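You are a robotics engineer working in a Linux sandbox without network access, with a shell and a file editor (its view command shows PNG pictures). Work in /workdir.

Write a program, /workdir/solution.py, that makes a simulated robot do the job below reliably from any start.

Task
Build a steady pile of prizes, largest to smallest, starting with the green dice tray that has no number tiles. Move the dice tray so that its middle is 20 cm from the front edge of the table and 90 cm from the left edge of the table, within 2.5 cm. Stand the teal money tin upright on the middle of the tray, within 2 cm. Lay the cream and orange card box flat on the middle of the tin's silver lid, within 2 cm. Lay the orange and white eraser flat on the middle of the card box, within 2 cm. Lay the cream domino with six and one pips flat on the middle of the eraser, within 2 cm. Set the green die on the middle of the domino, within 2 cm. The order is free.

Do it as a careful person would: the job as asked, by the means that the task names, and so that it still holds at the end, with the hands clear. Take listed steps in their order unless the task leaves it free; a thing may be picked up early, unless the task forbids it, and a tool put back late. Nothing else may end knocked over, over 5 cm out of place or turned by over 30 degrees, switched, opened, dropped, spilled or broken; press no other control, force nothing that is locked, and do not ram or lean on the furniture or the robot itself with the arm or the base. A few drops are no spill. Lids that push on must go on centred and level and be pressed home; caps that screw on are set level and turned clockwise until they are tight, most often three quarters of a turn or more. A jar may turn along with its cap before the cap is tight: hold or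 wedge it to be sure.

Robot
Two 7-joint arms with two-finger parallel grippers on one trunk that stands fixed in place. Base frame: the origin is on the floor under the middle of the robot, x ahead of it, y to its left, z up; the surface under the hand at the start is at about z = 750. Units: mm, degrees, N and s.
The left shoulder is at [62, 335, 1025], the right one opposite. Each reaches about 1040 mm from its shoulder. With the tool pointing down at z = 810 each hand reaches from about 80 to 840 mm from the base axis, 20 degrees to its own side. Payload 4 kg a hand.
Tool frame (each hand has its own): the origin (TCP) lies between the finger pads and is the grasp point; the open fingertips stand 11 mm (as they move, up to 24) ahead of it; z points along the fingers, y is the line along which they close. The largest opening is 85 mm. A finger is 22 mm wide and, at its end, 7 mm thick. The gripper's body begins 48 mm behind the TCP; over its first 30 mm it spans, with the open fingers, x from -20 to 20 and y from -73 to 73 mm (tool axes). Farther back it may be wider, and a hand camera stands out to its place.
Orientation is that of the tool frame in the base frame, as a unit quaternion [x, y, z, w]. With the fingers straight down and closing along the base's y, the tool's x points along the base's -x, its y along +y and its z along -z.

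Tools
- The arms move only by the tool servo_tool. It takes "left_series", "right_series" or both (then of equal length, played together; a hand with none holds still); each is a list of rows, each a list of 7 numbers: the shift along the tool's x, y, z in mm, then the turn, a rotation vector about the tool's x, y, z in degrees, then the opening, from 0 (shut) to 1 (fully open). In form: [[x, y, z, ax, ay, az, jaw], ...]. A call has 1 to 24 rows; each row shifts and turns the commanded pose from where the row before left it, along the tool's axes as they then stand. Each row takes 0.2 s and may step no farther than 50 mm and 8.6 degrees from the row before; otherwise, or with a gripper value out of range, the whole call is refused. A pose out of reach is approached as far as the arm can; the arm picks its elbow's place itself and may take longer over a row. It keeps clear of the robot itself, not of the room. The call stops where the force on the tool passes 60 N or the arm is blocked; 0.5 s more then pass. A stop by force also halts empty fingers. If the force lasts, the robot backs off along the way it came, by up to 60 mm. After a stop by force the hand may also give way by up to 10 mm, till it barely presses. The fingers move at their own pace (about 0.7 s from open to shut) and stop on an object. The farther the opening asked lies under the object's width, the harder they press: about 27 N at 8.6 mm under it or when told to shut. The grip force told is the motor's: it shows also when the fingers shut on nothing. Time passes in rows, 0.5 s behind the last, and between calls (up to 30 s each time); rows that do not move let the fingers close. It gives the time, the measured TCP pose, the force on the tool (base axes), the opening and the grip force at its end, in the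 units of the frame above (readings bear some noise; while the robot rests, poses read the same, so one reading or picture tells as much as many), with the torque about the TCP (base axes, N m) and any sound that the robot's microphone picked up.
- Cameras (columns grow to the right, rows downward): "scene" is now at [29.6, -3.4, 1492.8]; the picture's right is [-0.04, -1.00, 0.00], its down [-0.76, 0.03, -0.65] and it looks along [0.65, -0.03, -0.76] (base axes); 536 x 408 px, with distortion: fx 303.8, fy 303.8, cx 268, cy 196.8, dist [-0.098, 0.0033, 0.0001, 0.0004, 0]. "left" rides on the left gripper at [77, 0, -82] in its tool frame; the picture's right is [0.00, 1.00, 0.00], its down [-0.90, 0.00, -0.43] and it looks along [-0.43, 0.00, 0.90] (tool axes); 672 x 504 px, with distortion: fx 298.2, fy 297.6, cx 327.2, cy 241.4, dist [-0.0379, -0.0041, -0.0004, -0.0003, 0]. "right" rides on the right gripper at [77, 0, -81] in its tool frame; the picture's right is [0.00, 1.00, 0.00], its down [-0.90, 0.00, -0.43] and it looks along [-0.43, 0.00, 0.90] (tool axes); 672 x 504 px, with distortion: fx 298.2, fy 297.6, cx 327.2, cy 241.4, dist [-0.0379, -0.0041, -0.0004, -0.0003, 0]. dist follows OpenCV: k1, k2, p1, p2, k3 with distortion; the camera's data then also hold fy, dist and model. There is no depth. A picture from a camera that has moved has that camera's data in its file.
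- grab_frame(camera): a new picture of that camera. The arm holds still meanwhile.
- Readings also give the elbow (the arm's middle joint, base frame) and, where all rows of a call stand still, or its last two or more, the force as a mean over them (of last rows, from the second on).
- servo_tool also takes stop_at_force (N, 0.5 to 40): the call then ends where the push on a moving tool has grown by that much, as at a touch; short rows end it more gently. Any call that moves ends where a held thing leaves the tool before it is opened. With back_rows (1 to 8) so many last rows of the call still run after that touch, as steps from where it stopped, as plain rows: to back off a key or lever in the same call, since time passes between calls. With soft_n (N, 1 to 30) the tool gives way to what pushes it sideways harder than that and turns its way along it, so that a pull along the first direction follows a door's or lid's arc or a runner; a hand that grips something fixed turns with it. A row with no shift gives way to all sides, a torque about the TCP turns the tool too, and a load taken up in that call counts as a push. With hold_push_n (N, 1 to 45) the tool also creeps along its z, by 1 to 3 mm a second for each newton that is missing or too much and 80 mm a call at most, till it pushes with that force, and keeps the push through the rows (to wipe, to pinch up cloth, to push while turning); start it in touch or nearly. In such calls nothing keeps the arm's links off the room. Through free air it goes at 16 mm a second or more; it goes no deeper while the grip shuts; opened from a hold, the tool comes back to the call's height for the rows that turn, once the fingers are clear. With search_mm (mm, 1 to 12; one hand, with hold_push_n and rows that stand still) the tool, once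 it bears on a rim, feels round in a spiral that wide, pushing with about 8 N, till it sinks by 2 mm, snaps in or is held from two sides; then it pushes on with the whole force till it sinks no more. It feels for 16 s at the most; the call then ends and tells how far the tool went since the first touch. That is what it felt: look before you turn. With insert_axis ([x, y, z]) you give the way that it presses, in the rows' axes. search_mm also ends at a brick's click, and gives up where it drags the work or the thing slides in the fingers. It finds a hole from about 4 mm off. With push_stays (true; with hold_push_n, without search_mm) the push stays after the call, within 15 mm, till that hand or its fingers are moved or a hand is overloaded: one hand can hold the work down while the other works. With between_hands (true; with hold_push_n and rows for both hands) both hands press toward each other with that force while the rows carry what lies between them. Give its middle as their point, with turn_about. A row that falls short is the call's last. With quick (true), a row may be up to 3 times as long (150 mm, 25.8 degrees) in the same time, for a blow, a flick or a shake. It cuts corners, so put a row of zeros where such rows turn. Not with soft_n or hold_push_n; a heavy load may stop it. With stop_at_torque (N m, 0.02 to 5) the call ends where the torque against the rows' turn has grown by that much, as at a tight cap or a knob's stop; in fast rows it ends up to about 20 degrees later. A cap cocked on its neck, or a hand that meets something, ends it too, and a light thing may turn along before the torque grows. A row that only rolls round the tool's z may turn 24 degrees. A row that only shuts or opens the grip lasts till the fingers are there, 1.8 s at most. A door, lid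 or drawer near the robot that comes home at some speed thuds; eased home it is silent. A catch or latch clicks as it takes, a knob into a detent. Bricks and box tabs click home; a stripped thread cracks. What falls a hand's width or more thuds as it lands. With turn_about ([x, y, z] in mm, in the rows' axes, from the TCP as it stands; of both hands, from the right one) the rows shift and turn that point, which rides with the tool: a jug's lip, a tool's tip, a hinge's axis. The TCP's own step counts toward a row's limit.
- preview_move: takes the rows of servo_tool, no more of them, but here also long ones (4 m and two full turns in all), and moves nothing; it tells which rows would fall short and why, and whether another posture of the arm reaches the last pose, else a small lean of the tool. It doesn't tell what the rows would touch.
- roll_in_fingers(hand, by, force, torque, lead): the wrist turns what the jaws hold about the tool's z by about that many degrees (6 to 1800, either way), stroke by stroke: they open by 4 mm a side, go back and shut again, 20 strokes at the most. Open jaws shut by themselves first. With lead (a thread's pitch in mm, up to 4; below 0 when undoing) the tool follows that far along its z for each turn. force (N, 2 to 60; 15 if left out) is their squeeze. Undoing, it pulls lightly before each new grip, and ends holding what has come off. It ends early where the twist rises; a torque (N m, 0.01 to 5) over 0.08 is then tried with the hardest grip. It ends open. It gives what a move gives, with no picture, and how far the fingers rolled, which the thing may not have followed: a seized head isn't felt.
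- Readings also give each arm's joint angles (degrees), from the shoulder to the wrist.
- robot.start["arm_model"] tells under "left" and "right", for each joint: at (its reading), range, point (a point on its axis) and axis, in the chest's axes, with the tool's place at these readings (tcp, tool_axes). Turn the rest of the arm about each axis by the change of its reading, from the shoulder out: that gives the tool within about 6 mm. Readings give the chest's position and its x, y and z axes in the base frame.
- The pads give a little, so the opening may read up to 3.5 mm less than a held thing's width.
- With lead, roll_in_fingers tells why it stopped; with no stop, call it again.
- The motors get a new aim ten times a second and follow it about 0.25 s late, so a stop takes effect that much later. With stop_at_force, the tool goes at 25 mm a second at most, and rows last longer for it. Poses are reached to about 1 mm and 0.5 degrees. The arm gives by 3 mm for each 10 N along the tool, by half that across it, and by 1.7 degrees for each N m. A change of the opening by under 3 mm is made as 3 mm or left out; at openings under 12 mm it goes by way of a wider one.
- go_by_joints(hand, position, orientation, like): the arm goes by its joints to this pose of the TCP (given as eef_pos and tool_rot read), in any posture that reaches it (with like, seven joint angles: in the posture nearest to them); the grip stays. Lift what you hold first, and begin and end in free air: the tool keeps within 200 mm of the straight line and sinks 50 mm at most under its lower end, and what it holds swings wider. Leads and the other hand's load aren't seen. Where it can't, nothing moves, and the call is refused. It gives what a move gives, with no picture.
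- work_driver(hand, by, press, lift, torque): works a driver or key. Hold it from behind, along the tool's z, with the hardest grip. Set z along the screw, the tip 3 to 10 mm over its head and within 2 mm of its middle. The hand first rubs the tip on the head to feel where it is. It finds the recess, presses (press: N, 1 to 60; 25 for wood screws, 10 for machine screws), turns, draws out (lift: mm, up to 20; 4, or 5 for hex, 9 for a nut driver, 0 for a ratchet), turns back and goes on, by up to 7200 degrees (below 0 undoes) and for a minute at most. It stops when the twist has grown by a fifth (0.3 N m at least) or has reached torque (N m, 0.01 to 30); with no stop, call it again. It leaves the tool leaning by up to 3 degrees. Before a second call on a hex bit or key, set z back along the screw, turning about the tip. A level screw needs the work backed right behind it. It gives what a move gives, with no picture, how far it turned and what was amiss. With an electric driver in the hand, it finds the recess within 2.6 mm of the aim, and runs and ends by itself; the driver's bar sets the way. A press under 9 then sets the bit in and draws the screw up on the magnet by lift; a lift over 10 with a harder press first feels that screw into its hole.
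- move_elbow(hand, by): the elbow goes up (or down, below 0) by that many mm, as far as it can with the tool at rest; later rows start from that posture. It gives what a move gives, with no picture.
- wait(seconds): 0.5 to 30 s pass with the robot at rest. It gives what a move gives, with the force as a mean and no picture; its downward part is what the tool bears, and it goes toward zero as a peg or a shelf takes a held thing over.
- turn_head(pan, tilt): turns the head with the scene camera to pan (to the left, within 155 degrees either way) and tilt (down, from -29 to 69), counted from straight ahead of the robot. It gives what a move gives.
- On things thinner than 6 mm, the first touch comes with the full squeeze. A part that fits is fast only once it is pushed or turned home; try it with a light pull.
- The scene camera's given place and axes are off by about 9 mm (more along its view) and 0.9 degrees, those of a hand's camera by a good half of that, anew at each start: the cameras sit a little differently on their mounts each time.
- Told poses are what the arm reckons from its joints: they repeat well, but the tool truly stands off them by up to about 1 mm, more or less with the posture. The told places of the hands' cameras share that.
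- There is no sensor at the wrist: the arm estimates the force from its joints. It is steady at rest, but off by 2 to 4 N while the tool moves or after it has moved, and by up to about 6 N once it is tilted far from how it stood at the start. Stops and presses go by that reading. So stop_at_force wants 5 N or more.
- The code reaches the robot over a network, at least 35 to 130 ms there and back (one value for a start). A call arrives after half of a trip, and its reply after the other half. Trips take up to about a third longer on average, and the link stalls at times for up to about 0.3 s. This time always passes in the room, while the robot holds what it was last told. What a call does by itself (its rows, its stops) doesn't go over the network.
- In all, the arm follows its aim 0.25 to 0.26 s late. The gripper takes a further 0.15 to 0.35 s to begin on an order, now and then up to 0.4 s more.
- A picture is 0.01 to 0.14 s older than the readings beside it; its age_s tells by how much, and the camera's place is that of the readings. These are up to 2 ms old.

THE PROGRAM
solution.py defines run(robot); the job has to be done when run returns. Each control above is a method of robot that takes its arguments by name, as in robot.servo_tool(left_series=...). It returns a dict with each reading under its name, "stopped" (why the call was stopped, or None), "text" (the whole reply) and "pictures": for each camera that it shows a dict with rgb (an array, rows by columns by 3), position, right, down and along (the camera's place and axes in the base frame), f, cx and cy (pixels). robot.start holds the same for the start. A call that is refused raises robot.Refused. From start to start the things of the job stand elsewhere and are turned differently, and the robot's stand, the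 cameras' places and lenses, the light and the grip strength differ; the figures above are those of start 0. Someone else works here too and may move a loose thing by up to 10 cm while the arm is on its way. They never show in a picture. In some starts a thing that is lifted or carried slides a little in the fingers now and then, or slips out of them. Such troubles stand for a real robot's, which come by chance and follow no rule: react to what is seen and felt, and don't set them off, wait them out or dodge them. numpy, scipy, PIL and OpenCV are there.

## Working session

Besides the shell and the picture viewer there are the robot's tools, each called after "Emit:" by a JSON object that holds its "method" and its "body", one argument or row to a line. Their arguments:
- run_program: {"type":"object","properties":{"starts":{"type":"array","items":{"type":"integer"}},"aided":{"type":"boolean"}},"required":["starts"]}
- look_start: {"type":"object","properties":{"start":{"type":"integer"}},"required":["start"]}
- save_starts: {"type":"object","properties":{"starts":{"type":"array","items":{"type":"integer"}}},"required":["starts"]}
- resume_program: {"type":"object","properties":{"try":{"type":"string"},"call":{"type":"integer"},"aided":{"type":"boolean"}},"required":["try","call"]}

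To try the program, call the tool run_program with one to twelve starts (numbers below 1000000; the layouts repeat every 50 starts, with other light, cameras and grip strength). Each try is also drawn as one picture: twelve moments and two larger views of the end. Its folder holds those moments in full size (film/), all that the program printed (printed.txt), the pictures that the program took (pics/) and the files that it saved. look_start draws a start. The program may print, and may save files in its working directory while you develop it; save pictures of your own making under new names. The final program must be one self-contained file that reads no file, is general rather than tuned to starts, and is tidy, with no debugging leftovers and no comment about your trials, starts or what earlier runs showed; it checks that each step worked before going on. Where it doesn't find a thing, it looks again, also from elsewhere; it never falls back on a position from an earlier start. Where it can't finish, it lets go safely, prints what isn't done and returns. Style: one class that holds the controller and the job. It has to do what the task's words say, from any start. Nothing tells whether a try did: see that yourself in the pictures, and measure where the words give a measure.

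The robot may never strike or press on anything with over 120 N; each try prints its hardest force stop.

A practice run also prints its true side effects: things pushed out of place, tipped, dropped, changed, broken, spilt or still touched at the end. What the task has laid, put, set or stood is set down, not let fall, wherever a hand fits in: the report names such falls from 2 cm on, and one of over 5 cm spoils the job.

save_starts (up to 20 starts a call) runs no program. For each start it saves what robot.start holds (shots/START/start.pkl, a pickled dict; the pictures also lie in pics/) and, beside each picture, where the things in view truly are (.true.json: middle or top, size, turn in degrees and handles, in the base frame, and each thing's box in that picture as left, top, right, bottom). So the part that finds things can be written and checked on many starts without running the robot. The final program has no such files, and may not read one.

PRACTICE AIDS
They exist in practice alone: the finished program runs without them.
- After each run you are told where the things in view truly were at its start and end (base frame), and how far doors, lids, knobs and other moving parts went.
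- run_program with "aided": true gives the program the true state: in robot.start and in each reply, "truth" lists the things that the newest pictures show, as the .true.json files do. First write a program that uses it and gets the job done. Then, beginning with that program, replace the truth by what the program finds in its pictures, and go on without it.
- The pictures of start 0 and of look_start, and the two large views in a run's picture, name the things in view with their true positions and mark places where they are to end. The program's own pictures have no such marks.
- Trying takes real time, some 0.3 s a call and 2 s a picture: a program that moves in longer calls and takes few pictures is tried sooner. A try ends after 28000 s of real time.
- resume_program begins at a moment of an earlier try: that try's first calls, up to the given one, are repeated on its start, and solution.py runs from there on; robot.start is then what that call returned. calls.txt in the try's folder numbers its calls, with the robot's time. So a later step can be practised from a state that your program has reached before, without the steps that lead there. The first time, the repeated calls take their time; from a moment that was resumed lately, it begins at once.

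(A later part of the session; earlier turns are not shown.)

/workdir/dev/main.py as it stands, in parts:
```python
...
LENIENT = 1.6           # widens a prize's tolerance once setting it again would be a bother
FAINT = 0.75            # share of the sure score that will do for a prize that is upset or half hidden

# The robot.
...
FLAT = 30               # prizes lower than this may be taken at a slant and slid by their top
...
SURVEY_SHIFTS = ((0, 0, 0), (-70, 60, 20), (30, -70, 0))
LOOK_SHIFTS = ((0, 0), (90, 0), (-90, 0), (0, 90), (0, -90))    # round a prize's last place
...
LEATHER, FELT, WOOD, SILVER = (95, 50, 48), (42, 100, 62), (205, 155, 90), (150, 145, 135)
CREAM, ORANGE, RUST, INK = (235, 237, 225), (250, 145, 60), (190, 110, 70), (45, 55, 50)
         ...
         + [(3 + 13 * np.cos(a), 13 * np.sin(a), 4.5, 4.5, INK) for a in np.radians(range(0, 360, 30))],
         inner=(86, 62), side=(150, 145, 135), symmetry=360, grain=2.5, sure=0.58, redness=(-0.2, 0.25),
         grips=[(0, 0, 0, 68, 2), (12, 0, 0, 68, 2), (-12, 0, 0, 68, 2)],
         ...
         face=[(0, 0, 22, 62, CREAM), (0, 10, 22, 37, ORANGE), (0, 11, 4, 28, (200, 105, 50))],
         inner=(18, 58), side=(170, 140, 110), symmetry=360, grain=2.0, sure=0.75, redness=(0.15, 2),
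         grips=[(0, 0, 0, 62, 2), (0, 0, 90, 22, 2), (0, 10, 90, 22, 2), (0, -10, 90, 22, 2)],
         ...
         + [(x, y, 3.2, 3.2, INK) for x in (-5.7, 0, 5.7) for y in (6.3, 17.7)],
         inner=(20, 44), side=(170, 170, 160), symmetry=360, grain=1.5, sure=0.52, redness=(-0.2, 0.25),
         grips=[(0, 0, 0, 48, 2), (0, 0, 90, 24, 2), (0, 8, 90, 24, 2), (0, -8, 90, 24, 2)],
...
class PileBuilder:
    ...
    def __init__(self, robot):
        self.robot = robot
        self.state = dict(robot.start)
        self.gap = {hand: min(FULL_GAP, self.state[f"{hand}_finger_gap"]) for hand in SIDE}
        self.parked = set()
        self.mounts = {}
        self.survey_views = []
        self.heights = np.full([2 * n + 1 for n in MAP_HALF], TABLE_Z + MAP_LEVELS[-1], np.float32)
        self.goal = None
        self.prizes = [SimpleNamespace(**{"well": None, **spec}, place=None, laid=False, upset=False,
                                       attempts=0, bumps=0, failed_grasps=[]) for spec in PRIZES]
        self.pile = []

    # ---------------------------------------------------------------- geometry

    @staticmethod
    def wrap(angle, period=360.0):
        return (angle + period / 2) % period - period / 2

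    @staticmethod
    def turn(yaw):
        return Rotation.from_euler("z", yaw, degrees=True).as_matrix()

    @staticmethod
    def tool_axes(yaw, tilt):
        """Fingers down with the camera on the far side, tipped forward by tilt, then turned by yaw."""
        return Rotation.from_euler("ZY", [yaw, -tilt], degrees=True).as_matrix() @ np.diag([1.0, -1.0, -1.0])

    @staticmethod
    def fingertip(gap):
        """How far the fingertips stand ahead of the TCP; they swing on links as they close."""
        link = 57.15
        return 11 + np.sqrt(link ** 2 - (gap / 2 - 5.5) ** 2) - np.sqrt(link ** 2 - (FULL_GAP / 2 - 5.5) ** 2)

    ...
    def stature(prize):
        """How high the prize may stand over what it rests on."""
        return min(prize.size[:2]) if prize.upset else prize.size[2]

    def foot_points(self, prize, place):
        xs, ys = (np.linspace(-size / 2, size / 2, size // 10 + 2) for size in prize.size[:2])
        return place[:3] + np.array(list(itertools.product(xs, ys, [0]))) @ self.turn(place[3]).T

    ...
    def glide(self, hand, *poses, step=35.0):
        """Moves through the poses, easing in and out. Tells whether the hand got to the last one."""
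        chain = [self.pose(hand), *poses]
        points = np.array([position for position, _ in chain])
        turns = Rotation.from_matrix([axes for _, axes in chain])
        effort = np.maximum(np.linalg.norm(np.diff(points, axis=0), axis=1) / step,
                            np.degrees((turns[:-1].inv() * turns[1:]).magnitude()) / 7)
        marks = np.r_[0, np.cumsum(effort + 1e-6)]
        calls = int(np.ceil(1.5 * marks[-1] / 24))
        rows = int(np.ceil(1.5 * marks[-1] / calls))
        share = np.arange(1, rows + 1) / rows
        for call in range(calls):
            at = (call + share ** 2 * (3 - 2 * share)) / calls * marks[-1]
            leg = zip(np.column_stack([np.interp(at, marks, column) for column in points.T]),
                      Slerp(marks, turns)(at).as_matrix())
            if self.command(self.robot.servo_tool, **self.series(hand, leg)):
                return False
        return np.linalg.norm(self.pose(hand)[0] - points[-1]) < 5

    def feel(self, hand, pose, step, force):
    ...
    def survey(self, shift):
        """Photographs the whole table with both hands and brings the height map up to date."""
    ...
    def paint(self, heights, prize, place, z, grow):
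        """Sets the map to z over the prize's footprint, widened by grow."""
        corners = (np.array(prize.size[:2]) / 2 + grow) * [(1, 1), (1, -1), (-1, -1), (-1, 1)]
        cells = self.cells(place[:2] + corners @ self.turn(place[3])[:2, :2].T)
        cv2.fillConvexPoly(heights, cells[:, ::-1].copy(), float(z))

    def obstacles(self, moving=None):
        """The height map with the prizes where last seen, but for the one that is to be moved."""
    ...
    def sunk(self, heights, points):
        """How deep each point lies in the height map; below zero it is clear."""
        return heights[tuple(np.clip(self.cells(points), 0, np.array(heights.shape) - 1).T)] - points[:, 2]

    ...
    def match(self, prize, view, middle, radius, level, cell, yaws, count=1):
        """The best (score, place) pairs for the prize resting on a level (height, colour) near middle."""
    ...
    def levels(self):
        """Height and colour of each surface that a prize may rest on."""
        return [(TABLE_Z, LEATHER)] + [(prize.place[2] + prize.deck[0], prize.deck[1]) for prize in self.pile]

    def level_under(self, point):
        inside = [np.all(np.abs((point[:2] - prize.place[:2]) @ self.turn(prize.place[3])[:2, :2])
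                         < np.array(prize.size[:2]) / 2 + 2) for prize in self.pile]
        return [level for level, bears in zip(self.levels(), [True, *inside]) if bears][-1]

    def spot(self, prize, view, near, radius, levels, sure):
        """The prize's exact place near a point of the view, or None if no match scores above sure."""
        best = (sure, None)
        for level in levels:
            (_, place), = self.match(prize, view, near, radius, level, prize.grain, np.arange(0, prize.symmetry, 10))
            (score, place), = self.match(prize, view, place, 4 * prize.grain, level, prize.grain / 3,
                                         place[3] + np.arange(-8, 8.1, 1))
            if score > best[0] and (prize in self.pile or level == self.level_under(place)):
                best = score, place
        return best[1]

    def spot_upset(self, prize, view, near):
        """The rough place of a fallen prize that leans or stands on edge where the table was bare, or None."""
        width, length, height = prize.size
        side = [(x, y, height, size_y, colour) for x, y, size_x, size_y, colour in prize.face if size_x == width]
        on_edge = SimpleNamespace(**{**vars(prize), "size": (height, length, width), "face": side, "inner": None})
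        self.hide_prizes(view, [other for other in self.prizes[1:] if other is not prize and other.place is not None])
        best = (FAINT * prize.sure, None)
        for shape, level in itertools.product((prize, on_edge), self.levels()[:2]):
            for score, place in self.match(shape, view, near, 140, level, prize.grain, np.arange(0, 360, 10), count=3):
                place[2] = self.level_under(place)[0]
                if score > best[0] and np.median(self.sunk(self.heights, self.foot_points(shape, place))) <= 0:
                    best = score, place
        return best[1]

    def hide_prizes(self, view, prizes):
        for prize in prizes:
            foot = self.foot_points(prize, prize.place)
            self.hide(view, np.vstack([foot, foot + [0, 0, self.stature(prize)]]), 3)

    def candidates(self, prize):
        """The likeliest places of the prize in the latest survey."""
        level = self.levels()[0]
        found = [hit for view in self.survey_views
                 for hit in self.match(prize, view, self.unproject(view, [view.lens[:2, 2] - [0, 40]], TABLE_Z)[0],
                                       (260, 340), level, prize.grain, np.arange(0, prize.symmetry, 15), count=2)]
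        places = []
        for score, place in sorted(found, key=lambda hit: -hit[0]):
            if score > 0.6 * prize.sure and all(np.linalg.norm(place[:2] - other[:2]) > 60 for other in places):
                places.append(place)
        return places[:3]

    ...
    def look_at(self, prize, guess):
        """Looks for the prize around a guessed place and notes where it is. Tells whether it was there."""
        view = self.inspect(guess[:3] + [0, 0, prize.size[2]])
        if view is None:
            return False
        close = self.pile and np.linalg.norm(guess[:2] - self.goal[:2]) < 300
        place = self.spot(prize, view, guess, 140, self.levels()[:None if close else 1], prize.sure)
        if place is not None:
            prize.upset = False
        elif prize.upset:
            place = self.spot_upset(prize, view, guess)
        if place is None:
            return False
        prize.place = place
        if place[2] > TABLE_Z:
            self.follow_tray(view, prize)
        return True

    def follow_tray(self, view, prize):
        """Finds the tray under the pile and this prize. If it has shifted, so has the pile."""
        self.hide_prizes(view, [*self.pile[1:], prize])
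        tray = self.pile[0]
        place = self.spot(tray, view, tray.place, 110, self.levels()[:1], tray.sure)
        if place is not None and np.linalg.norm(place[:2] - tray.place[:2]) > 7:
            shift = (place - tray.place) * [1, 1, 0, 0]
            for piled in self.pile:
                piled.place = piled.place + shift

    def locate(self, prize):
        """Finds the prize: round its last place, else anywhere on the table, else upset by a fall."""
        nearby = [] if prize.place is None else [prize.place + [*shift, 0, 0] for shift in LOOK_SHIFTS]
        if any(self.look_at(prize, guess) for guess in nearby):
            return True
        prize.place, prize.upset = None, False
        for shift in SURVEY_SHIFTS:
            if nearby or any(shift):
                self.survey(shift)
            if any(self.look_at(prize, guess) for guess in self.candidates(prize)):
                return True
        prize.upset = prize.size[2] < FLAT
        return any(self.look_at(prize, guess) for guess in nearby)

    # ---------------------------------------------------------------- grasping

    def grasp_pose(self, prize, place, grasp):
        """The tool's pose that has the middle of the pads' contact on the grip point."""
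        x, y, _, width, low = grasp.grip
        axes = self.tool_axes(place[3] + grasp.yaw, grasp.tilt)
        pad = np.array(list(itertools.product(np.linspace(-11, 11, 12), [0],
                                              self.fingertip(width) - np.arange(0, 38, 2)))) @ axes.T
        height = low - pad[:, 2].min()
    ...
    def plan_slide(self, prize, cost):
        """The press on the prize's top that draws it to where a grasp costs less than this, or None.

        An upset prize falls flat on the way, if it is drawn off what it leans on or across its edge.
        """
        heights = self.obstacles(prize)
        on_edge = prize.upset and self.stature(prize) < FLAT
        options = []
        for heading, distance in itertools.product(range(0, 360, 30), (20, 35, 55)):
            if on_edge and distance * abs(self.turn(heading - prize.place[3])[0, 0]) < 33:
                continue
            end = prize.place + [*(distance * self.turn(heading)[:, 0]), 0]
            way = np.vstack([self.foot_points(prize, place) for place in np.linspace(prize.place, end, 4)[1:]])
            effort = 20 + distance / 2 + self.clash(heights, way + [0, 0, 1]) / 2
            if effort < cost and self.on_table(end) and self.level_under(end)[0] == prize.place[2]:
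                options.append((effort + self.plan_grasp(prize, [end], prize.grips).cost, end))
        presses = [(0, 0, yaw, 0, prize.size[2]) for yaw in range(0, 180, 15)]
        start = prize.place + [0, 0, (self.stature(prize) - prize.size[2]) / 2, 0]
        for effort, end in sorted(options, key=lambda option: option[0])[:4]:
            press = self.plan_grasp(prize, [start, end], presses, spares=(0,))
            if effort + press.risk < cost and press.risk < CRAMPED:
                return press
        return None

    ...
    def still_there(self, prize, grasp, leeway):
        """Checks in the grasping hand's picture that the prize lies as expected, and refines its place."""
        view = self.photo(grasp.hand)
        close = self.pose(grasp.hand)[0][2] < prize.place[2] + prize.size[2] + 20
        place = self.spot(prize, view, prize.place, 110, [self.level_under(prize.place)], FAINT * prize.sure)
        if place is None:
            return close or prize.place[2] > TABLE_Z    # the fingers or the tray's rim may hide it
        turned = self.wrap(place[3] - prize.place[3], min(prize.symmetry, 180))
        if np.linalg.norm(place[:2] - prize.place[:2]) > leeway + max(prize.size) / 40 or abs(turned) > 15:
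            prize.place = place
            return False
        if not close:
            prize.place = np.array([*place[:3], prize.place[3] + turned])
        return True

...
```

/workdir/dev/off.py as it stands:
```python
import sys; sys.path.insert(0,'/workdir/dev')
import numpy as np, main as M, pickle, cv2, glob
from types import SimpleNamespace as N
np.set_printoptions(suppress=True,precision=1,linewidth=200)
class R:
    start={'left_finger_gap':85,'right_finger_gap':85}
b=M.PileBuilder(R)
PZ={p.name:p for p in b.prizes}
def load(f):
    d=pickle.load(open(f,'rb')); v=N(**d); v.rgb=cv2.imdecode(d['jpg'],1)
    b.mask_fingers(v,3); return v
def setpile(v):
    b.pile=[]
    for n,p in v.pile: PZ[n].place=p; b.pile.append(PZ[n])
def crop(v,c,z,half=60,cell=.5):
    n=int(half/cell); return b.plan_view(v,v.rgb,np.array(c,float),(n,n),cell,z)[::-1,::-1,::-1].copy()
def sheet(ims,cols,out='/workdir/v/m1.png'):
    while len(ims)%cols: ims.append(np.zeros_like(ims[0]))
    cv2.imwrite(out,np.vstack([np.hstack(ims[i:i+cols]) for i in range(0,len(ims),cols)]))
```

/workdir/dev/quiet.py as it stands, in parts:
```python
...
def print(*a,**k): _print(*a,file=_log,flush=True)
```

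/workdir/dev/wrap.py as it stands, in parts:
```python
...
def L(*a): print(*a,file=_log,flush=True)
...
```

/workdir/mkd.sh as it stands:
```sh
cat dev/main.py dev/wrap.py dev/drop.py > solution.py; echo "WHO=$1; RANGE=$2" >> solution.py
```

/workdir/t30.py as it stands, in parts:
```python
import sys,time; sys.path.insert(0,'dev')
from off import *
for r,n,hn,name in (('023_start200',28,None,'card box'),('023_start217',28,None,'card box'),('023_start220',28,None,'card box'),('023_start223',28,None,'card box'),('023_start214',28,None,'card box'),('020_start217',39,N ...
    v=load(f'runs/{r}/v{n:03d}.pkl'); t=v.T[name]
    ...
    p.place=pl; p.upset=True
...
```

```bash
cd /workdir; python3 - <<'E'
s=open('dev/main.py').read()
def rep(a,b):
    global s
    assert s.count(a)==1,(s.count(a),a)
    s=s.replace(a,b)
rep('''        width, length, height = prize.size
        side = [(x, y, height, size_y, colour) for x, y, size_x, size_y, colour in prize.face if size_x == width]
        on_edge = SimpleNamespace(**{**vars(prize), "size": (height, length, width), "face": side, "inner": None})
''','')
rep("itertools.product((prize, on_edge), self.levels()[:2])","itertools.product((prize, self.on_edge(prize)), self.levels()[:2])")
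rep('''    def spot_upset(self, prize, view, near):
''','''    @staticmethod
    def on_edge(prize):
        """The prize as it looks when it stands on one of its long sides."""
        size, short = list(prize.size), np.argmin(prize.size[:2])
        size[short], size[2] = size[2], size[short]
        face = [(x, y, *np.minimum(span, size[:2]), colour) for x, y, *span, colour in prize.face
                if span[short] == prize.size[short]]
        return SimpleNamespace(**{**vars(prize), "size": size, "face": face, "inner": None})

    def spot_upset(self, prize, view, near):
''')
rep("(self.stature(prize) - prize.size[2]) / 2, 0]","0.7 * (self.stature(prize) - prize.size[2]), 0]")
open('dev/main.py','w').write(s)
E
timeout 550 python3 t30.py; sh mkd.sh "('card box','eraser','domino','green die')" "(55,130)"
```

```text
023_start200 [ 626.  -133.5  756.   270. ] [641.0, -131.0, 788.0] 47 [617.3 -50.3 750.    0. ]
    ('right', 105, 0, 0, array([ 626. , -133.5,  789.6,  270. ]), array([626. , -78.5, 756. , 270. ])) 3.9
023_start217 [709. -25. 750.   0.] [699.0, -25.0, 779.0] 27 [565.8  50.5 750.    0. ]
    ('right', 30, 10, 0, array([709. , -25. , 783.6,   0. ]), array([709., -45., 750.,   0.])) 2.5
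023_start220 [645.5 -39.5 750.    0. ] [633.0, -37.0, 784.0] 35 [514.7  51.  750.    0. ]
    ('right', 30, 0, 0, array([645.5, -39.5, 783.6,   0. ]), array([665.5, -39.5, 750. ,   0. ])) 1.8
023_start223 [ 562.  -129.5  750.     0. ] [562.0, -107.0, 798.0] 0 [516.   1. 750.   0.]
    ('right', 15, 0, 0, array([ 562. , -129.5,  783.6,    0. ]), array([ 562. , -184.5,  750. ,    0. ])) 2.9
023_start214 [462.5 -65.  756.    0. ] [460.0, -50.0, 790.0] 122 [421.3  49.7 750.    0. ]
    ('right', 90, 5, 0, array([462.5, -65. , 789.6,   0. ]), array([445.2, -55. , 756. ,   0. ])) 2.4
020_start217 [ 713. -166.  750.    0.] [711.0, -166.0, 761.0] 90 [567.3  51.7 750.    0. ]
    ('right', 15, 0, 0, array([ 713., -166.,  757.,    0.]), array([ 678., -166.,  750.,    0.])) 0.6
```

```bash
cd /workdir; python3 - <<'E'
s=open('dev/main.py').read()
def rep(a,b):
    global s
    assert s.count(a)==1,(s.count(a),a)
    s=s.replace(a,b)
rep('''        heights = self.obstacles(prize)
        on_edge = prize.upset and self.stature(prize) < FLAT
        options = []
        for heading, distance in itertools.product(range(0, 360, 30), (20, 35, 55)):
            if on_edge and distance * abs(self.turn(heading - prize.place[3])[0, 0]) < 33:
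                continue
''','''        heights = cv2.dilate(self.obstacles(prize), np.ones((17, 17) if prize.upset else (1, 1), np.uint8))
        on_edge = prize.upset and self.stature(prize) < FLAT
        options = []
        for heading, distance in itertools.product(range(0, 360, 30), (40, 55) if prize.upset else (20, 35, 55)):
            if on_edge and abs(self.wrap(heading - prize.place[3], 180)) > 25:
                continue
''')
open('dev/main.py','w').write(s)
E
timeout 550 python3 t30.py; sh mkd.sh "('card box','eraser','domino','green die')" "(55,130)"
```

```text
023_start200 [ 626.  -133.5  756.   270. ] [641.0, -131.0, 788.0] 47 [617.3 -50.3 750.    0. ]
    ('right', 105, 0, 0, array([ 626. , -133.5,  789.6,  270. ]), array([598.5, -85.9, 756. , 270. ])) 2.9
023_start217 [709. -25. 750.   0.] [699.0, -25.0, 779.0] 27 [565.8  50.5 750.    0. ]
    ('right', 30, 20, 0, array([709. , -25. , 783.6,   0. ]), array([764., -25., 750.,   0.])) 1.8
023_start220 [645.5 -39.5 750.    0. ] [633.0, -37.0, 784.0] 35 [514.7  51.  750.    0. ]
    ('right', 30, 5, 0, array([645.5, -39.5, 783.6,   0. ]), array([693.1, -67. , 750. ,   0. ])) 1.3
023_start223 [ 562.  -129.5  750.     0. ] [562.0, -107.0, 798.0] 0 [516.   1. 750.   0.]
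    ('right', 15, 0, 0, array([ 562. , -129.5,  783.6,    0. ]), array([ 562. , -184.5,  750. ,    0. ])) 2.4
023_start214 [462.5 -65.  756.    0. ] [460.0, -50.0, 790.0] 122 [421.3  49.7 750.    0. ]
    ('right', 30, 0, 0, array([462.5, -65. , 789.6,   0. ]), array([462.5, -10. , 756. ,   0. ])) 2.0
020_start217 [ 713. -166.  750.    0.] [711.0, -166.0, 761.0] 90 [567.3  51.7 750.    0. ]
    ('right', 15, 0, 0, array([ 713., -166.,  757.,    0.]), array([ 673., -166.,  750.,    0.])) 0.4
```

Emit:
{"method": "run_program", "body": {
  "starts": [200,220,223],
  "aided": true
}}

```text
start 200: the program ran to its end; ended at 536 s after 335 calls; force stops 0; side effects: card box was dropped, not set down; card box doesn't lie flat; picture: runs/024_start200/film.png
truly, at the start (base frame, mm): dice tray middle [601.0, 150.0, 769.0], turned -90.0 degrees; table front top [565.0, -50.0, 750.0], turned -90.0 degrees; money tin middle [570.0, -272.0, 793.0], turned -90.0 degrees; dice tray top [601.0, 150.0, 756.0], turned -92.0 degrees; card box middle [719.0, -416.0, 760.0], turned -90.0 degrees; money tin lid middle [570.0, -272.0, 835.0], turned -90.0 degrees; eraser middle [866.0, -177.0, 756.0], turned -90.0 degrees; domino middle [786.0, 320.0, 754.0], turned -90.0 degrees; green die middle [967.0, -263.0, 758.0], turned 16.0 degrees; card box tongue middle [668.0, -416.0, 769.0], turned to -7.1 degrees (shut 0.0, open 95.0); card box left tab middle [673.0, -388.0, 760.0], turned to 80.0 degrees (shut 90.0, open 95.0); dice tower middle [630.0, -710.0, 865.0], turned -90.0 degrees; paper drawer middle [628.0, -600.0, 643.0], slid to 0.0 (shut 0.0, open 300.0)
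truly, at the end (base frame, mm): dice tray middle [614.0, -50.0, 769.0], turned -90.0 degrees; table front top [565.0, -50.0, 750.0], turned -90.0 degrees; money tin middle [632.0, 224.0, 793.0], turned -90.0 degrees; dice tray top [614.0, -50.0, 756.0], turned -92.0 degrees; card box middle [634.0, -141.0, 785.0], turned 87.0 degrees; eraser middle [866.0, -177.0, 756.0], turned -90.0 degrees; card box left tab middle [586.0, -160.0, 803.0], turned to 80.0 degrees (shut 90.0, open 95.0); card box flap middle [582.0, -138.0, 787.0], turned to 32.8 degrees (shut 0.0, open 90.0); card box tongue middle [585.0, -145.0, 778.0], turned to -10.1 degrees (shut 0.0, open 95.0)
truly, parts that move: card box tongue turns from 0 (shut) to 95 (open) degrees: -7.1 at the start, -10.1 to -6.7 on the way, -10.1 at the end; card box left tab turns from 90 (shut) to 95 (open) degrees: 80 at the start, 80 to 80 on the way, 80 at the end; paper drawer slides from 0 (shut) to 300 (open) mm: 0 at the start, 0 to 0 on the way, 0 at the end; card box flap turns from 0 (shut) to 90 (open) degrees: 38.8 at the start, 32.8 to 38.9 on the way, 32.8 at the end; folded card leaf turns from -50 (shut) to 120 (open) degrees: 0.6 at the start, 0.6 to 0.6 on the way, 0.6 at the end; dice drawer slides from 0 (shut) to 300 (open) mm: 0 at the start, 0 to 0 on the way, 0 at the end; number nine tile turns from 0 (shut) to 118 (open) degrees: -0 at the start, -0 to -0 on the way, -0 at the end
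 1021, in handle
    press = not (prize.upset and beside_pile) and self.plan_slide(prize, np.inf if prize.upset else here.cost)
                                                  ~~~~~~~~~~~~~~~^^^^^^^^^^^^^^^^^^^^^^^^^^^^^^^^^^^^^^^^^^^^^
  File "solution.py", line 1137, in plan_slide
    g=super().plan_slide(prize,c); L('slide',prize.name,round(c),g and (g.hand,g.yaw,g.tilt,round(g.risk),g.source,g.target)); s.ev.append(('slide ' if g else 'noslide ')+prize.name); return g
                                                        ~~~~~^^^
OverflowError: cannot convert float infinity to integer

DROP card box 75 at [ 18. -92.  35.] tilt 141; transferfail card box; miss card box v28; m; m; m; m; m; m; m; m; m; m; m; m; m; m; UPSET card box v78; miss dice tray v78; aside money tin; miss dice tray v79; via money tin; aside card box; miss card box v84; UPSET card box v84

start 220: the program ran to its end; ended at 1125 s after 778 calls; force stops 0; side effects: none; picture: runs/024_start220/film.png
truly, at the start (base frame, mm): dice tray middle [519.0, 235.0, 769.0], turned -90.0 degrees; table front top [465.0, 50.0, 750.0], turned -90.0 degrees; money tin middle [426.0, -202.0, 793.0], turned -90.0 degrees; dice tray top [519.0, 235.0, 756.0], turned -92.0 degrees; card box middle [871.0, -270.0, 760.0], turned -90.0 degrees; money tin lid middle [426.0, -202.0, 835.0], turned -90.0 degrees; eraser middle [723.0, 21.0, 756.0], turned -90.0 degrees; domino middle [677.0, 327.0, 754.0], turned -90.0 degrees; green die middle [733.0, -91.0, 758.0], turned -176.0 degrees; folded card leaf middle [801.0, 203.0, 764.0], turned to 0.6 degrees (shut -50.0, open 120.0); pen cap middle [800.0, 174.0, 756.0], turned 77.0 degrees; folded card middle [808.0, 201.0,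 750.0], turned -104.0 degrees; black sketch pen middle [809.0, 231.0, 755.0], turned 77.0 degrees; blue die middle [811.0, 77.0, 759.0], turned -83.0 degrees; dice tower middle [530.0, -610.0, 865.0], turned -90.0 degrees; blue die middle [812.0, 58.0, 759.0], turned -86.0 degrees
truly, at the end (base frame, mm): dice tray middle [520.0, 49.0, 769.0], turned -90.0 degrees; table front top [465.0, 50.0, 750.0], turned -90.0 degrees; money tin middle [520.0, 50.0, 799.0], turned -90.0 degrees; dice tray top [520.0, 49.0, 756.0], turned -92.0 degrees; card box middle [616.0, -38.0, 798.0], turned -90.0 degrees; money tin lid middle [520.0, 50.0, 841.0], turned -90.0 degrees; eraser middle [723.0, 21.0, 756.0], turned -90.0 degrees; domino middle [677.0, 327.0, 754.0], turned -90.0 degrees; green die middle [733.0, -91.0, 758.0], turned -176.0 degrees; dice tower middle [530.0, -610.0, 865.0], turned -90.0 degrees; score pad middle [450.0, -762.0, 754.0], turned -93.0 degrees
truly, parts that move: folded card leaf turns from -50 (shut) to 120 (open) degrees: 0.6 at the start, 0.6 to 0.6 on the way, 0.6 at the end; dice cage turns from 0 (shut) to 180 (open) degrees: 0 at the start, 0 to 0 on the way, 0 at the end; card box tongue turns from 0 (shut) to 95 (open) degrees: -7.1 at the start, -7.2 to -6.7 on the way, -7.2 at the end; card box flap turns from 0 (shut) to 90 (open) degrees: 38.8 at the start, 38.8 to 43.2 on the way, 43.2 at the end; card box left tab turns from 90 (shut) to 95 (open) degrees: 80 at the start, 80 to 80 on the way, 80 at the end; number nine tile turns from 0 (shut) to 118 (open) degrees: -0 at the start, -0 to -0 on the way, -0 at the end; number eight tile turns from 0 (shut) to 118 (open) degrees: -0 at the start, -0 to -0 on the way, -0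 at the end; number seven tile turns from 0 (shut) to 118 (open) degrees: -0 at the start, -0 to -0 on the way, -0 at the end
Stopped: the card box could not be set in its place. Not piled up: card box, eraser, domino, green die.
DROP card box 128 at [ 98. -89.  48.] tilt 0; transferfail card box; miss card box v28; m; m; m; m; m; m; pickfail card box; miss card box v49; m; m; m; m; m; m; pickfail card box; miss card box v70; m; m; m; pickfail card box; miss card box v76; m; m; m; m; m; m; pickfail card box; miss card box v97; m; m; m; m; m; pickfail card box; miss card box v117; m; m; noslide card box; miss card box v122; pickfail card box; miss card box v123; m; m; m; pickfail card box; miss card box v129; m; m; m; pickfail card box; miss card box v135; m; m; m; pickfail card box; miss card box v141; m; m; m; pickfail card box; miss card box v147; m; m; m; m; m; noslide card box; miss card box v167; pickfail card box; miss card box v168; m; m; m; m; m

start 223: the program ran to its end; ended at 882 s after 585 calls; force stops 0; side effects: card box was dropped, not set down; picture: runs/024_start223/film.png
truly, at the start (base frame, mm): dice tray middle [564.0, 297.0, 769.0], turned -90.0 degrees; table front top [465.0, 0.0, 750.0], turned -90.0 degrees; money tin middle [352.0, -301.0, 793.0], turned -90.0 degrees; dice tray top [564.0, 297.0, 756.0], turned -92.0 degrees; card box middle [594.0, -178.0, 760.0], turned -90.0 degrees; money tin lid middle [352.0, -301.0, 835.0], turned -90.0 degrees; eraser middle [741.0, 19.0, 756.0], turned -90.0 degrees; domino middle [872.0, 116.0, 754.0], turned -90.0 degrees; green die middle [730.0, -156.0, 758.0], turned 88.0 degrees; card box tongue middle [543.0, -178.0, 769.0], turned to -7.1 degrees (shut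 0.0, open 95.0); card box flap middle [542.0, -178.0, 758.0], turned to 38.8 degrees (shut 0.0, open 90.0); card box left tab middle [548.0, -150.0, 760.0], turned to 80.0 degrees (shut 90.0, open 95.0); folded card leaf middle [801.0, 153.0, 764.0], turned to 0.6 degrees (shut -50.0, open 120.0); pen cap middle [800.0, 124.0, 756.0], turned 77.0 degrees; black sketch pen middle [809.0, 181.0, 755.0], turned 77.0 degrees; folded card middle [808.0, 151.0, 750.0], turned -104.0 degrees
truly, at the end (base frame, mm): dice tray middle [516.0, 0.0, 769.0], turned -90.0 degrees; table front top [465.0, 0.0, 750.0], turned -90.0 degrees; money tin middle [516.0, -1.0, 799.0], turned -90.0 degrees; dice tray top [516.0, 0.0, 756.0], turned -92.0 degrees; card box middle [562.0, -107.0, 798.0], turned -91.0 degrees; money tin lid middle [516.0, -1.0, 841.0], turned -90.0 degrees; eraser middle [741.0, 19.0, 756.0], turned -90.0 degrees; green die middle [730.0, -156.0, 758.0], turned 88.0 degrees; card box tongue middle [510.0, -106.0, 807.0], turned to -7.4 degrees (shut 0.0, open 95.0); card box flap middle [509.0, -106.0, 795.0], turned to 43.4 degrees (shut 0.0, open 90.0); white die middle [635.0, 645.0, 758.0], turned -40.0 degrees
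truly, parts that move: card box tongue turns from 0 (shut) to 95 (open) degrees: -7.1 at the start, -7.4 to -6.8 on the way, -7.4 at the end; card box flap turns from 0 (shut) to 90 (open) degrees: 38.8 at the start, 38.8 to 43.4 on the way, 43.4 at the end; card box left tab turns from 90 (shut) to 95 (open) degrees: 80 at the start, 80 to 80 on the way, 80 at the end; folded card leaf turns from -50 (shut) to 120 (open) degrees: 0.6 at the start, 0.6 to 0.6 on the way, 0.6 at the end; card box right tab turns from 90 (shut) to 95 (open) degrees: 80 at the start, 80 to 80 on the way, 80 at the end; dice cage turns from 0 (shut) to 180 (open) degrees: 0 at the start, 0 to 0 on the way, 0 at the end; number nine tile turns from 0 (shut) to 118 (open) degrees: -0 at the start, -0 to -0 on the way, -0 at the end; number eight tile turns from 0 (shut) to 118 (open) degrees: -0 at the start, -0 to -0 on the way, -0 at the end
 1021, in handle
    press = not (prize.upset and beside_pile) and self.plan_slide(prize, np.inf if prize.upset else here.cost)
                                                  ~~~~~~~~~~~~~~~^^^^^^^^^^^^^^^^^^^^^^^^^^^^^^^^^^^^^^^^^^^^^
  File "solution.py", line 1137, in plan_slide
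    g=super().plan_slide(prize,c); L('slide',prize.name,round(c),g and (g.hand,g.yaw,g.tilt,round(g.risk),g.source,g.target)); s.ev.append(('slide ' if g else 'noslide ')+prize.name); return g
                                                        ~~~~~^^^
OverflowError: cannot convert float infinity to integer

DROP card box 119 at [  46. -108.   48.] tilt 0; transferfail card box; miss card box v28; m; m; m; m; pickfail card box; miss card box v34; m; m; m; m; pickfail card box; miss card box v40; m; m; m; m; pickfail card box; miss card box v46; m; m; m; STOP refused: it found no way there; nothing moved; right hand out o:row 14 (row 14: join; pickfail card box; miss card box v51; m; m; m; noslide card box; miss card box v56; pickfail card box; miss card box v57; m; m; m; noslide card box; miss card box v62; pickfail card box; miss card box v63; m; m; m; m; pickfail card box; miss card box v69; m; m; m; m; pickfail card box; miss card box v75; m; m; m; m; pickfail card box; miss card box v81; m; m; m; m; m; m; m; m; m; m; m; m; m; m; UPSET card box v131; miss dice tray v132
```

```bash
cd /workdir; sed -i 's/L(.slide.,prize.name,round(c),/L("slide",prize.name,np.round(c),/' dev/wrap.py; grep -n 'np.round(c)' dev/wrap.py | cut -c1-120; for r in 220 223; do echo == $r; sed -n '/^DROP/,$p' runs/024_start$r/log.txt | grep -v "^  cmd" | sed -e 's/  */ /g' -e 's/array//g' | cut -c1-170 | head -32; done
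```

```text
59:        g=super().plan_slide(prize,c); L("slide",prize.name,np.round(c),g and (g.hand,g.yaw,g.tilt,round(g.risk),g.so
== 220
DROP card box 128 {'name': 'card box', 'centre': [616.0, -38.0, 798.0], 'size': [68.0, 92.0, 20.0], 'yaw': -90.0, 'tilt': 0, 'foot_top_z': [788.0, 808.0]}
transfer card box False
spot card box v 28 None [(0.57, 750), (0.41, 756), (0.48, 846)] err None ([616.0, -38.0, 798.0], 0)
spot card box v 29 None [(0.55, 750), (0.41, 756), (0.34, 846)] err None ([616.0, -38.0, 798.0], 0)
spot card box v 30 None [(0.57, 750), (0.39, 756), (0.48, 846)] err None ([616.0, -38.0, 798.0], 0)
spot card box v 31 None [(0.58, 750), (0.4, 756), (0.41, 846)] err None ([616.0, -38.0, 798.0], 0)
spot card box v 32 None [(0.57, 750), (0.42, 756), (0.34, 846)] err None ([616.0, -38.0, 798.0], 0)
cand card box [([606.9, -36. , 750. , 0. ]), ([494.5, -38.6, 750. , 270. ]), ([1102.1, -75.4, 750. , 180. ])] 4.2
spot card box v 45 None [(0.58, 750), (0.46, 756), (0.5, 846)] err None ([616.0, -38.0, 798.0], 0)
spot card box v 46 [628.6 -42. 750. 0. ] [(0.61, 750), (0.52, 756), (0.49, 846)] err [12.6 -4. 0. ] ([616.0, -38.0, 798.0], 0)
spot money tin v 47 [519.3 50.5 756. 0. ] [(0.46, 750), (0.82, 756)] err [-0.7 0.5 0. ] ([520.0, 50.0, 841.0], 0)
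spot dice tray v 47 [519.3 49.7 750. 0. ] [(0.68, 750)] err [-0.7 0.7 0. ] ([520.0, 49.0, 769.0], 0)
lies money tin True [0. 0.8 0. ]
grasp card box right (12, 0, 0, 68) yaw 0 tilt 0 gap 85.0 cost 38 risk 0 [628.6 -42. 750. 0. ] [519.3 50.5 846. 0. ]
spot card box v 48 None [(0.45, 750)] err None ([616.0, -38.0, 798.0], 0)
pick card box False
spot card box v 49 None [(0.56, 750), (0.4, 756), (0.49, 846)] err None ([616.0, -38.0, 798.0], 0)
spot card box v 50 None [(0.55, 750), (0.41, 756), (0.34, 846)] err None ([616.0, -38.0, 798.0], 0)
spot card box v 51 None [(0.58, 750), (0.39, 756), (0.5, 846)] err None ([616.0, -38.0, 798.0], 0)
spot card box v 52 None [(0.58, 750), (0.4, 756), (0.41, 846)] err None ([616.0, -38.0, 798.0], 0)
spot card box v 53 None [(0.57, 750), (0.42, 756), (0.33, 846)] err None ([616.0, -38.0, 798.0], 0)
cand card box [([607.6, -38.2, 750. , 0. ]), ([493.9, -39. , 750. , 270. ]), ([1101.1, -71.2, 750. , 180. ])] 4.7
spot card box v 66 None [(0.58, 750), (0.46, 756), (0.5, 846)] err None ([616.0, -38.0, 798.0], 0)
spot card box v 67 [628.1 -41.5 750. 0. ] [(0.61, 750), (0.51, 756), (0.49, 846)] err [12.1 -3.5 0. ] ([616.0, -38.0, 798.0], 0)
spot money tin v 68 [519.3 50.5 756. 0. ] [(0.46, 750), (0.83, 756)] err [-0.7 0.5 0. ] ([520.0, 50.0, 841.0], 0)
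spot dice tray v 68 [519.3 49.7 750. 0. ] [(0.68, 750)] err [-0.7 0.7 0. ] ([520.0, 49.0, 769.0], 0)
lies money tin True [0. 0.8 0. ]
grasp card box left (12, 0, 0, 68) yaw 0 tilt 5 gap 85.0 cost 42 risk 0 [628.1 -41.5 750. 0. ] [519.3 50.5 846. 0. ]
spot card box v 69 None [(0.47, 750)] err None ([616.0, -38.0, 798.0], 0)
pick card box False
spot card box v 70 None [(0.57, 750), (0.41, 756), (0.44, 846)] err None ([616.0, -38.0, 798.0], 0)
spot card box v 71 None [(0.55, 750), (0.42, 756), (0.35, 846)] err None ([616.0, -38.0, 798.0], 0)
== 223
DROP card box 119 {'name': 'card box', 'centre': [562.0, -107.0, 798.0], 'size': [68.0, 92.0, 20.0], 'yaw': -91.0, 'tilt': 0, 'foot_top_z': [788.0, 808.0]}
transfer card box False
spot card box v 28 None [(0.59, 750), (0.44, 756), (0.49, 846)] err None ([562.0, -107.0, 798.0], 0)
spot card box v 29 None [(0.58, 750), (0.47, 756), (0.48, 846)] err None ([562.0, -107.0, 798.0], 0)
spot card box v 30 None [(0.56, 750), (0.4, 756), (0.47, 846)] err None ([562.0, -107.0, 798.0], 0)
spot card box v 31 [ 568.4 -124.1 750. 0. ] [(0.6, 750), (0.43, 756), (0.37, 846)] err [ 6.4 -17.1 1. ] ([562.0, -107.0, 798.0], 0)
spot money tin v 32 [516.8 -0.7 756. 0. ] [(0.43, 750), (0.79, 756)] err [0.8 0.3 0. ] ([516.0, -1.0, 841.0], 0)
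spot dice tray v 32 None [(0.67, 750)] err None ([516.0, 0.0, 769.0], 0)
lies money tin True [ 0.8 -1.7 0. ]
grasp card box right (12, 0, 0, 68) yaw 0 tilt -5 gap 85.0 cost 43 risk 0 [ 568.4 -124.1 750. 0. ] [516.8 -0.7 846. 0. ]
spot card box v 33 None [(0.48, 750)] err None ([562.0, -107.0, 798.0], 0)
pick card box False
spot card box v 34 None [(0.59, 750), (0.44, 756), (0.43, 846)] err None ([562.0, -107.0, 798.0], 0)
spot card box v 35 None [(0.57, 750), (0.47, 756), (0.34, 846)] err None ([562.0, -107.0, 798.0], 0)
spot card box v 36 None [(0.56, 750), (0.39, 756), (0.41, 846)] err None ([562.0, -107.0, 798.0], 0)
spot card box v 37 [ 567.5 -122.4 750. 0. ] [(0.61, 750), (0.44, 756), (0.36, 846)] err [ 5.5 -15.4 1. ] ([562.0, -107.0, 798.0], 0)
spot money tin v 38 [516.8 -0.7 756. 0. ] [(0.43, 750), (0.8, 756)] err [0.8 0.3 0. ] ([516.0, -1.0, 841.0], 0)
spot dice tray v 38 None [(0.67, 750)] err None ([516.0, 0.0, 769.0], 0)
lies money tin True [ 0.8 -1.7 0. ]
grasp card box right (0, 0, 0, 68) yaw 0 tilt -15 gap 85.0 cost 53 risk 0 [ 567.5 -122.4 750. 0. ] [516.8 -0.7 846. 0. ]
spot card box v 39 None [(0.48, 750)] err None ([562.0, -107.0, 798.0], 0)
pick card box False
spot card box v 40 None [(0.59, 750), (0.44, 756), (0.43, 846)] err None ([562.0, -107.0, 798.0], 0)
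spot card box v 41 None [(0.57, 750), (0.47, 756), (0.4, 846)] err None ([562.0, -107.0, 798.0], 0)
spot card box v 42 None [(0.57, 750), (0.36, 756), (0.42, 846)] err None ([562.0, -107.0, 798.0], 0)
spot card box v 43 [ 567.5 -122.4 750. 0. ] [(0.6, 750), (0.44, 756), (0.36, 846)] err [ 5.5 -15.4 1. ] ([562.0, -107.0, 798.0], 0)
spot money tin v 44 [516.8 0.2 756. 0. ] [(0.43, 750), (0.79, 756)] err [0.8 1.2 0. ] ([516.0, -1.0, 841.0], 0)
spot dice tray v 44 None [(0.67, 750)] err None ([516.0, 0.0, 769.0], 0)
lies money tin True [ 0.8 -0.8 0. ]
grasp card box left (12, 0, 0, 68) yaw 0 tilt 0 gap 85.0 cost 73 risk 5 [ 567.5 -122.4 750. 0. ] [516.8 0.2 846. 0. ]
spot card box v 45 None [(0.46, 750)] err None ([562.0, -107.0, 798.0], 0)
pick card box False
```

```bash
cd /workdir; python3 - <<'E'
s=open('dev/main.py').read()
def rep(a,b):
    global s
    assert s.count(a)==1,(s.count(a),a)
    s=s.replace(a,b)
def between(a,b,new):
    global s
    i=s.index(a); j=s.index(b,i)
    s=s[:i]+new+s[j:]
rep('''FAINT = 0.75            # share of the sure score that will do for a prize that is upset or half hidden
''','''
# Matching.
ON_PALE = 0.85          # share of a prize's sure score that will do where it rests on a pale prize
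HALF_HIDDEN = 0.72      # share that will do where the fingers or other prizes hide some of it
UPSET_SCORE = 0.42      # least score of a fallen prize that leans or stands on edge
''')
rep("grain=2.5, sure=0.58","grain=2.5, sure=0.68")
rep("grain=2.0, sure=0.75","grain=2.0, sure=0.78")
rep("grain=1.5, sure=0.52","grain=1.5, sure=0.58")
rep("FAINT * prize.sure)\n        if place is None:\n            return close","HALF_HIDDEN * prize.sure)\n        if place is None:\n            return close")
rep('''        self.survey_views = []
        self.heights''','''        self.survey_views = []
        self.looks = []
        self.heights''')
rep('''        best = (sure, None)
        for level in levels:
''','''        best = (0.0, None)
        for level in levels:
''')
rep('''            if score > best[0] and (prize in self.pile or level == self.level_under(place)):
''','''            needed = sure * (ON_PALE if level[1] in (SILVER, CREAM) else 1)
            if score > max(best[0], needed) and (prize in self.pile or level == self.level_under(place)):
''')
between("    def spot_upset(self","    def hide_prizes",'''    def find_upset(self, prize):
        """Searches the latest looks for the fallen prize, leaning or on edge, where the table was bare."""
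        best = (UPSET_SCORE, None)
        others = [other for other in self.prizes[1:] if other is not prize and other.place is not None]
        for view, guess in self.looks:
            self.hide_prizes(view, others)
            for shape, level in itertools.product((prize, self.on_edge(prize)), self.levels()[:2]):
                for score, place in self.match(shape, view, guess, 140, level, prize.grain, range(0, 360, 10), count=3):
                    place[2] = self.level_under(place)[0]
                    if score > best[0] and np.median(self.sunk(self.heights, self.foot_points(shape, place))) <= 0:
                        best = score, place
        prize.place, prize.upset = best[1], best[1] is not None
        return prize.upset

''')
rep('''        for score, place in sorted(found, key=lambda hit: -hit[0]):
            if score > 0.6 * prize.sure and all(np''','''        for _, place in sorted(found, key=lambda hit: -hit[0]):
            if all(np''')
rep('''            return False
        close = self.pile and''','''            return False
        self.looks.append((view, guess))
        close = self.pile and''')
rep('''        if place is not None:
            prize.upset = False
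        elif prize.upset:
            place = self.spot_upset(prize, view, guess)
        if place is None:
            return False
        prize.place = place
''','''        if place is None:
            return False
        prize.place, prize.upset = place, False
''')
rep("self.levels()[:1], tray.sure)","self.levels()[:1], ON_PALE * tray.sure)")
between("    def locate(self, prize):","    # ---------------------------------------------------------------- grasping",'''    def locate(self, prize):
        """Finds the prize: round its last place, else anywhere on the table, else upset by a fall."""
        last, self.looks = prize.place, []
        if last is not None and any(self.look_at(prize, last + [*shift, 0, 0]) for shift in LOOK_SHIFTS):
            return True
        if prize.upset and self.find_upset(prize):
            return True
        prize.place = None
        for shift in SURVEY_SHIFTS:
            if last is not None or any(shift):
                self.survey(shift)
            if any(self.look_at(prize, guess) for guess in self.candidates(prize)):
                return True
        return last is not None and prize.size[2] < FLAT and self.find_upset(prize)

''')
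open('dev/main.py','w').write(s)
s=open('dev/wrap.py').read()
between("    def spot_upset(","    def candidates(",'''    def find_upset(s,prize):
        p=super().find_upset(prize); L('upset',prize.name,'v',s.n,prize.place,s.T.get(prize.name))
        s.ev.append(f'UPSET {prize.name} v{s.n} {p}')
        return p
''')
open('dev/wrap.py','w').write(s)
E
grep -n FAINT dev/main.py
cat > t30.py <<'E'
import sys,time; sys.path.insert(0,'dev')
from off import *
for r,ns,name in (('024_start200',range(28,33),'card box'),('024_start220',range(28,33),'card box'),('024_start223',range(28,33),'card box'),('023_start214',[28],'card box'),('023_start217',[60,61],'domino'),('017_start220',[133,148,165],'eraser')):
    V=[load(f'runs/{r}/v{n:03d}.pkl') for n in ns]; v=V[0]; t=v.T[name]
    for p in b.prizes: p.place=None; p.upset=False
    setpile(v); p=PZ[name]; b.goal=b.pile[0].place.copy()
    hs=[f for f in sorted(glob.glob(f'runs/{r}/h*.npz')) if int(f[-7:-4])<=ns[0]]
    b.heights=np.load(hs[-1])['h'].astype(np.float32)
    for q in b.pile: b.paint(b.heights,q,q.place,750,5)
    b.looks=[(w,np.array([*w.origin[:2],750,0])) for w in V]
    t0=time.time(); ok=b.find_upset(p); print(r,ok,p.place,t['centre'],t['tilt'],t['yaw'],b.pile[0].place,round(time.time()-t0,1))
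    if not ok: continue
    if p.place[2]>750:
        for q in b.pile[1:]: q.place=None
        b.pile=b.pile[:1]
    t0=time.time(); g=b.plan_slide(p,np.inf); print('   ',g and (g.hand,g.yaw,g.tilt,round(g.risk),g.source,g.target),round(time.time()-t0,1))
E
timeout 550 python3 t30.py
```

```text
024_start200 True [ 655.3 -152.9  756.     0. ] [634.0, -141.0, 785.0] 141 87.0 [614.7 -50.3 750.    0. ] 2.4
    ('right', 15, 0, 0, array([ 655.3, -152.9,  789.6,    0. ]), array([ 627.8, -105.3,  756. ,    0. ])) 2.1
024_start220 True [616.  -58.5 756.    0. ] [616.0, -38.0, 798.0] 0 -90.0 [519.3  49.7 750.    0. ] 2.6
    ('right', 30, 0, 0, array([616. , -58.5, 789.6,   0. ]), array([581.3, -38.5, 756. ,   0. ])) 1.2
024_start223 True [ 562.2 -128.2  750.     0. ] [562.0, -107.0, 798.0] 0 -91.0 [516.   1. 750.   0.] 3.0
    ('right', 15, 0, 0, array([ 562.2, -128.2,  783.6,    0. ]), array([ 562.2, -183.2,  750. ,    0. ])) 2.4
023_start214 True [462.5 -64.9 756.    0. ] [460.0, -50.0, 790.0] 122 87.0 [421.3  49.7 750.    0. ] 0.6
    ('right', 30, 0, 0, array([462.5, -64.9, 789.6,   0. ]), array([462.5,  -9.9, 756. ,   0. ])) 2.0
023_start217 True [618.3  77.  756.  180. ] [609.0, 69.0, 768.0] 90 89.0 [565.8  50.5 750.    0. ] 2.2
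    ('left', 150, 0, 0, array([618.3,  77. , 767.2, 180. ]), array([578.3,  77. , 756. , 180. ])) 0.4
017_start220 True [566.1  43.8 756.    0. ] [570.0, 44.0, 767.0] 90 -88.0 [514.7  49.7 750.    0. ] 2.0
    ('left', 330, 0, 0, array([566.1,  43.8, 763. ,   0. ]), array([526.1,  43.8, 756. ,   0. ])) 0.4
```

```bash
cd /workdir; sed -i "s/^ON_PALE = 0.85 .*/FAINT = 0.85            # share of a prize's sure score that will do on a pale prize or under the pile/; s/ON_PALE/FAINT/; s/^HALF_HIDDEN = 0.72 .*/HALF_HIDDEN = 0.72      # share that will do from between the fingers/" dev/main.py; grep -n "FAINT\|HALF_HID" dev/main.py; sh mkd.sh "('card box','eraser','domino','green die')" "(55,130)"; python3 -c "import ast;ast.parse(open('solution.py').read())"
```

```text
25:FAINT = 0.85            # share of a prize's sure score that will do on a pale prize or under the pile
26:HALF_HIDDEN = 0.72      # share that will do from between the fingers
643:            needed = sure * (FAINT if level[1] in (SILVER, CREAM) else 1)
725:        place = self.spot(tray, view, tray.place, 110, self.levels()[:1], FAINT * tray.sure)
917:        place = self.spot(prize, view, prize.place, 110, [self.level_under(prize.place)], HALF_HIDDEN * prize.sure)
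```

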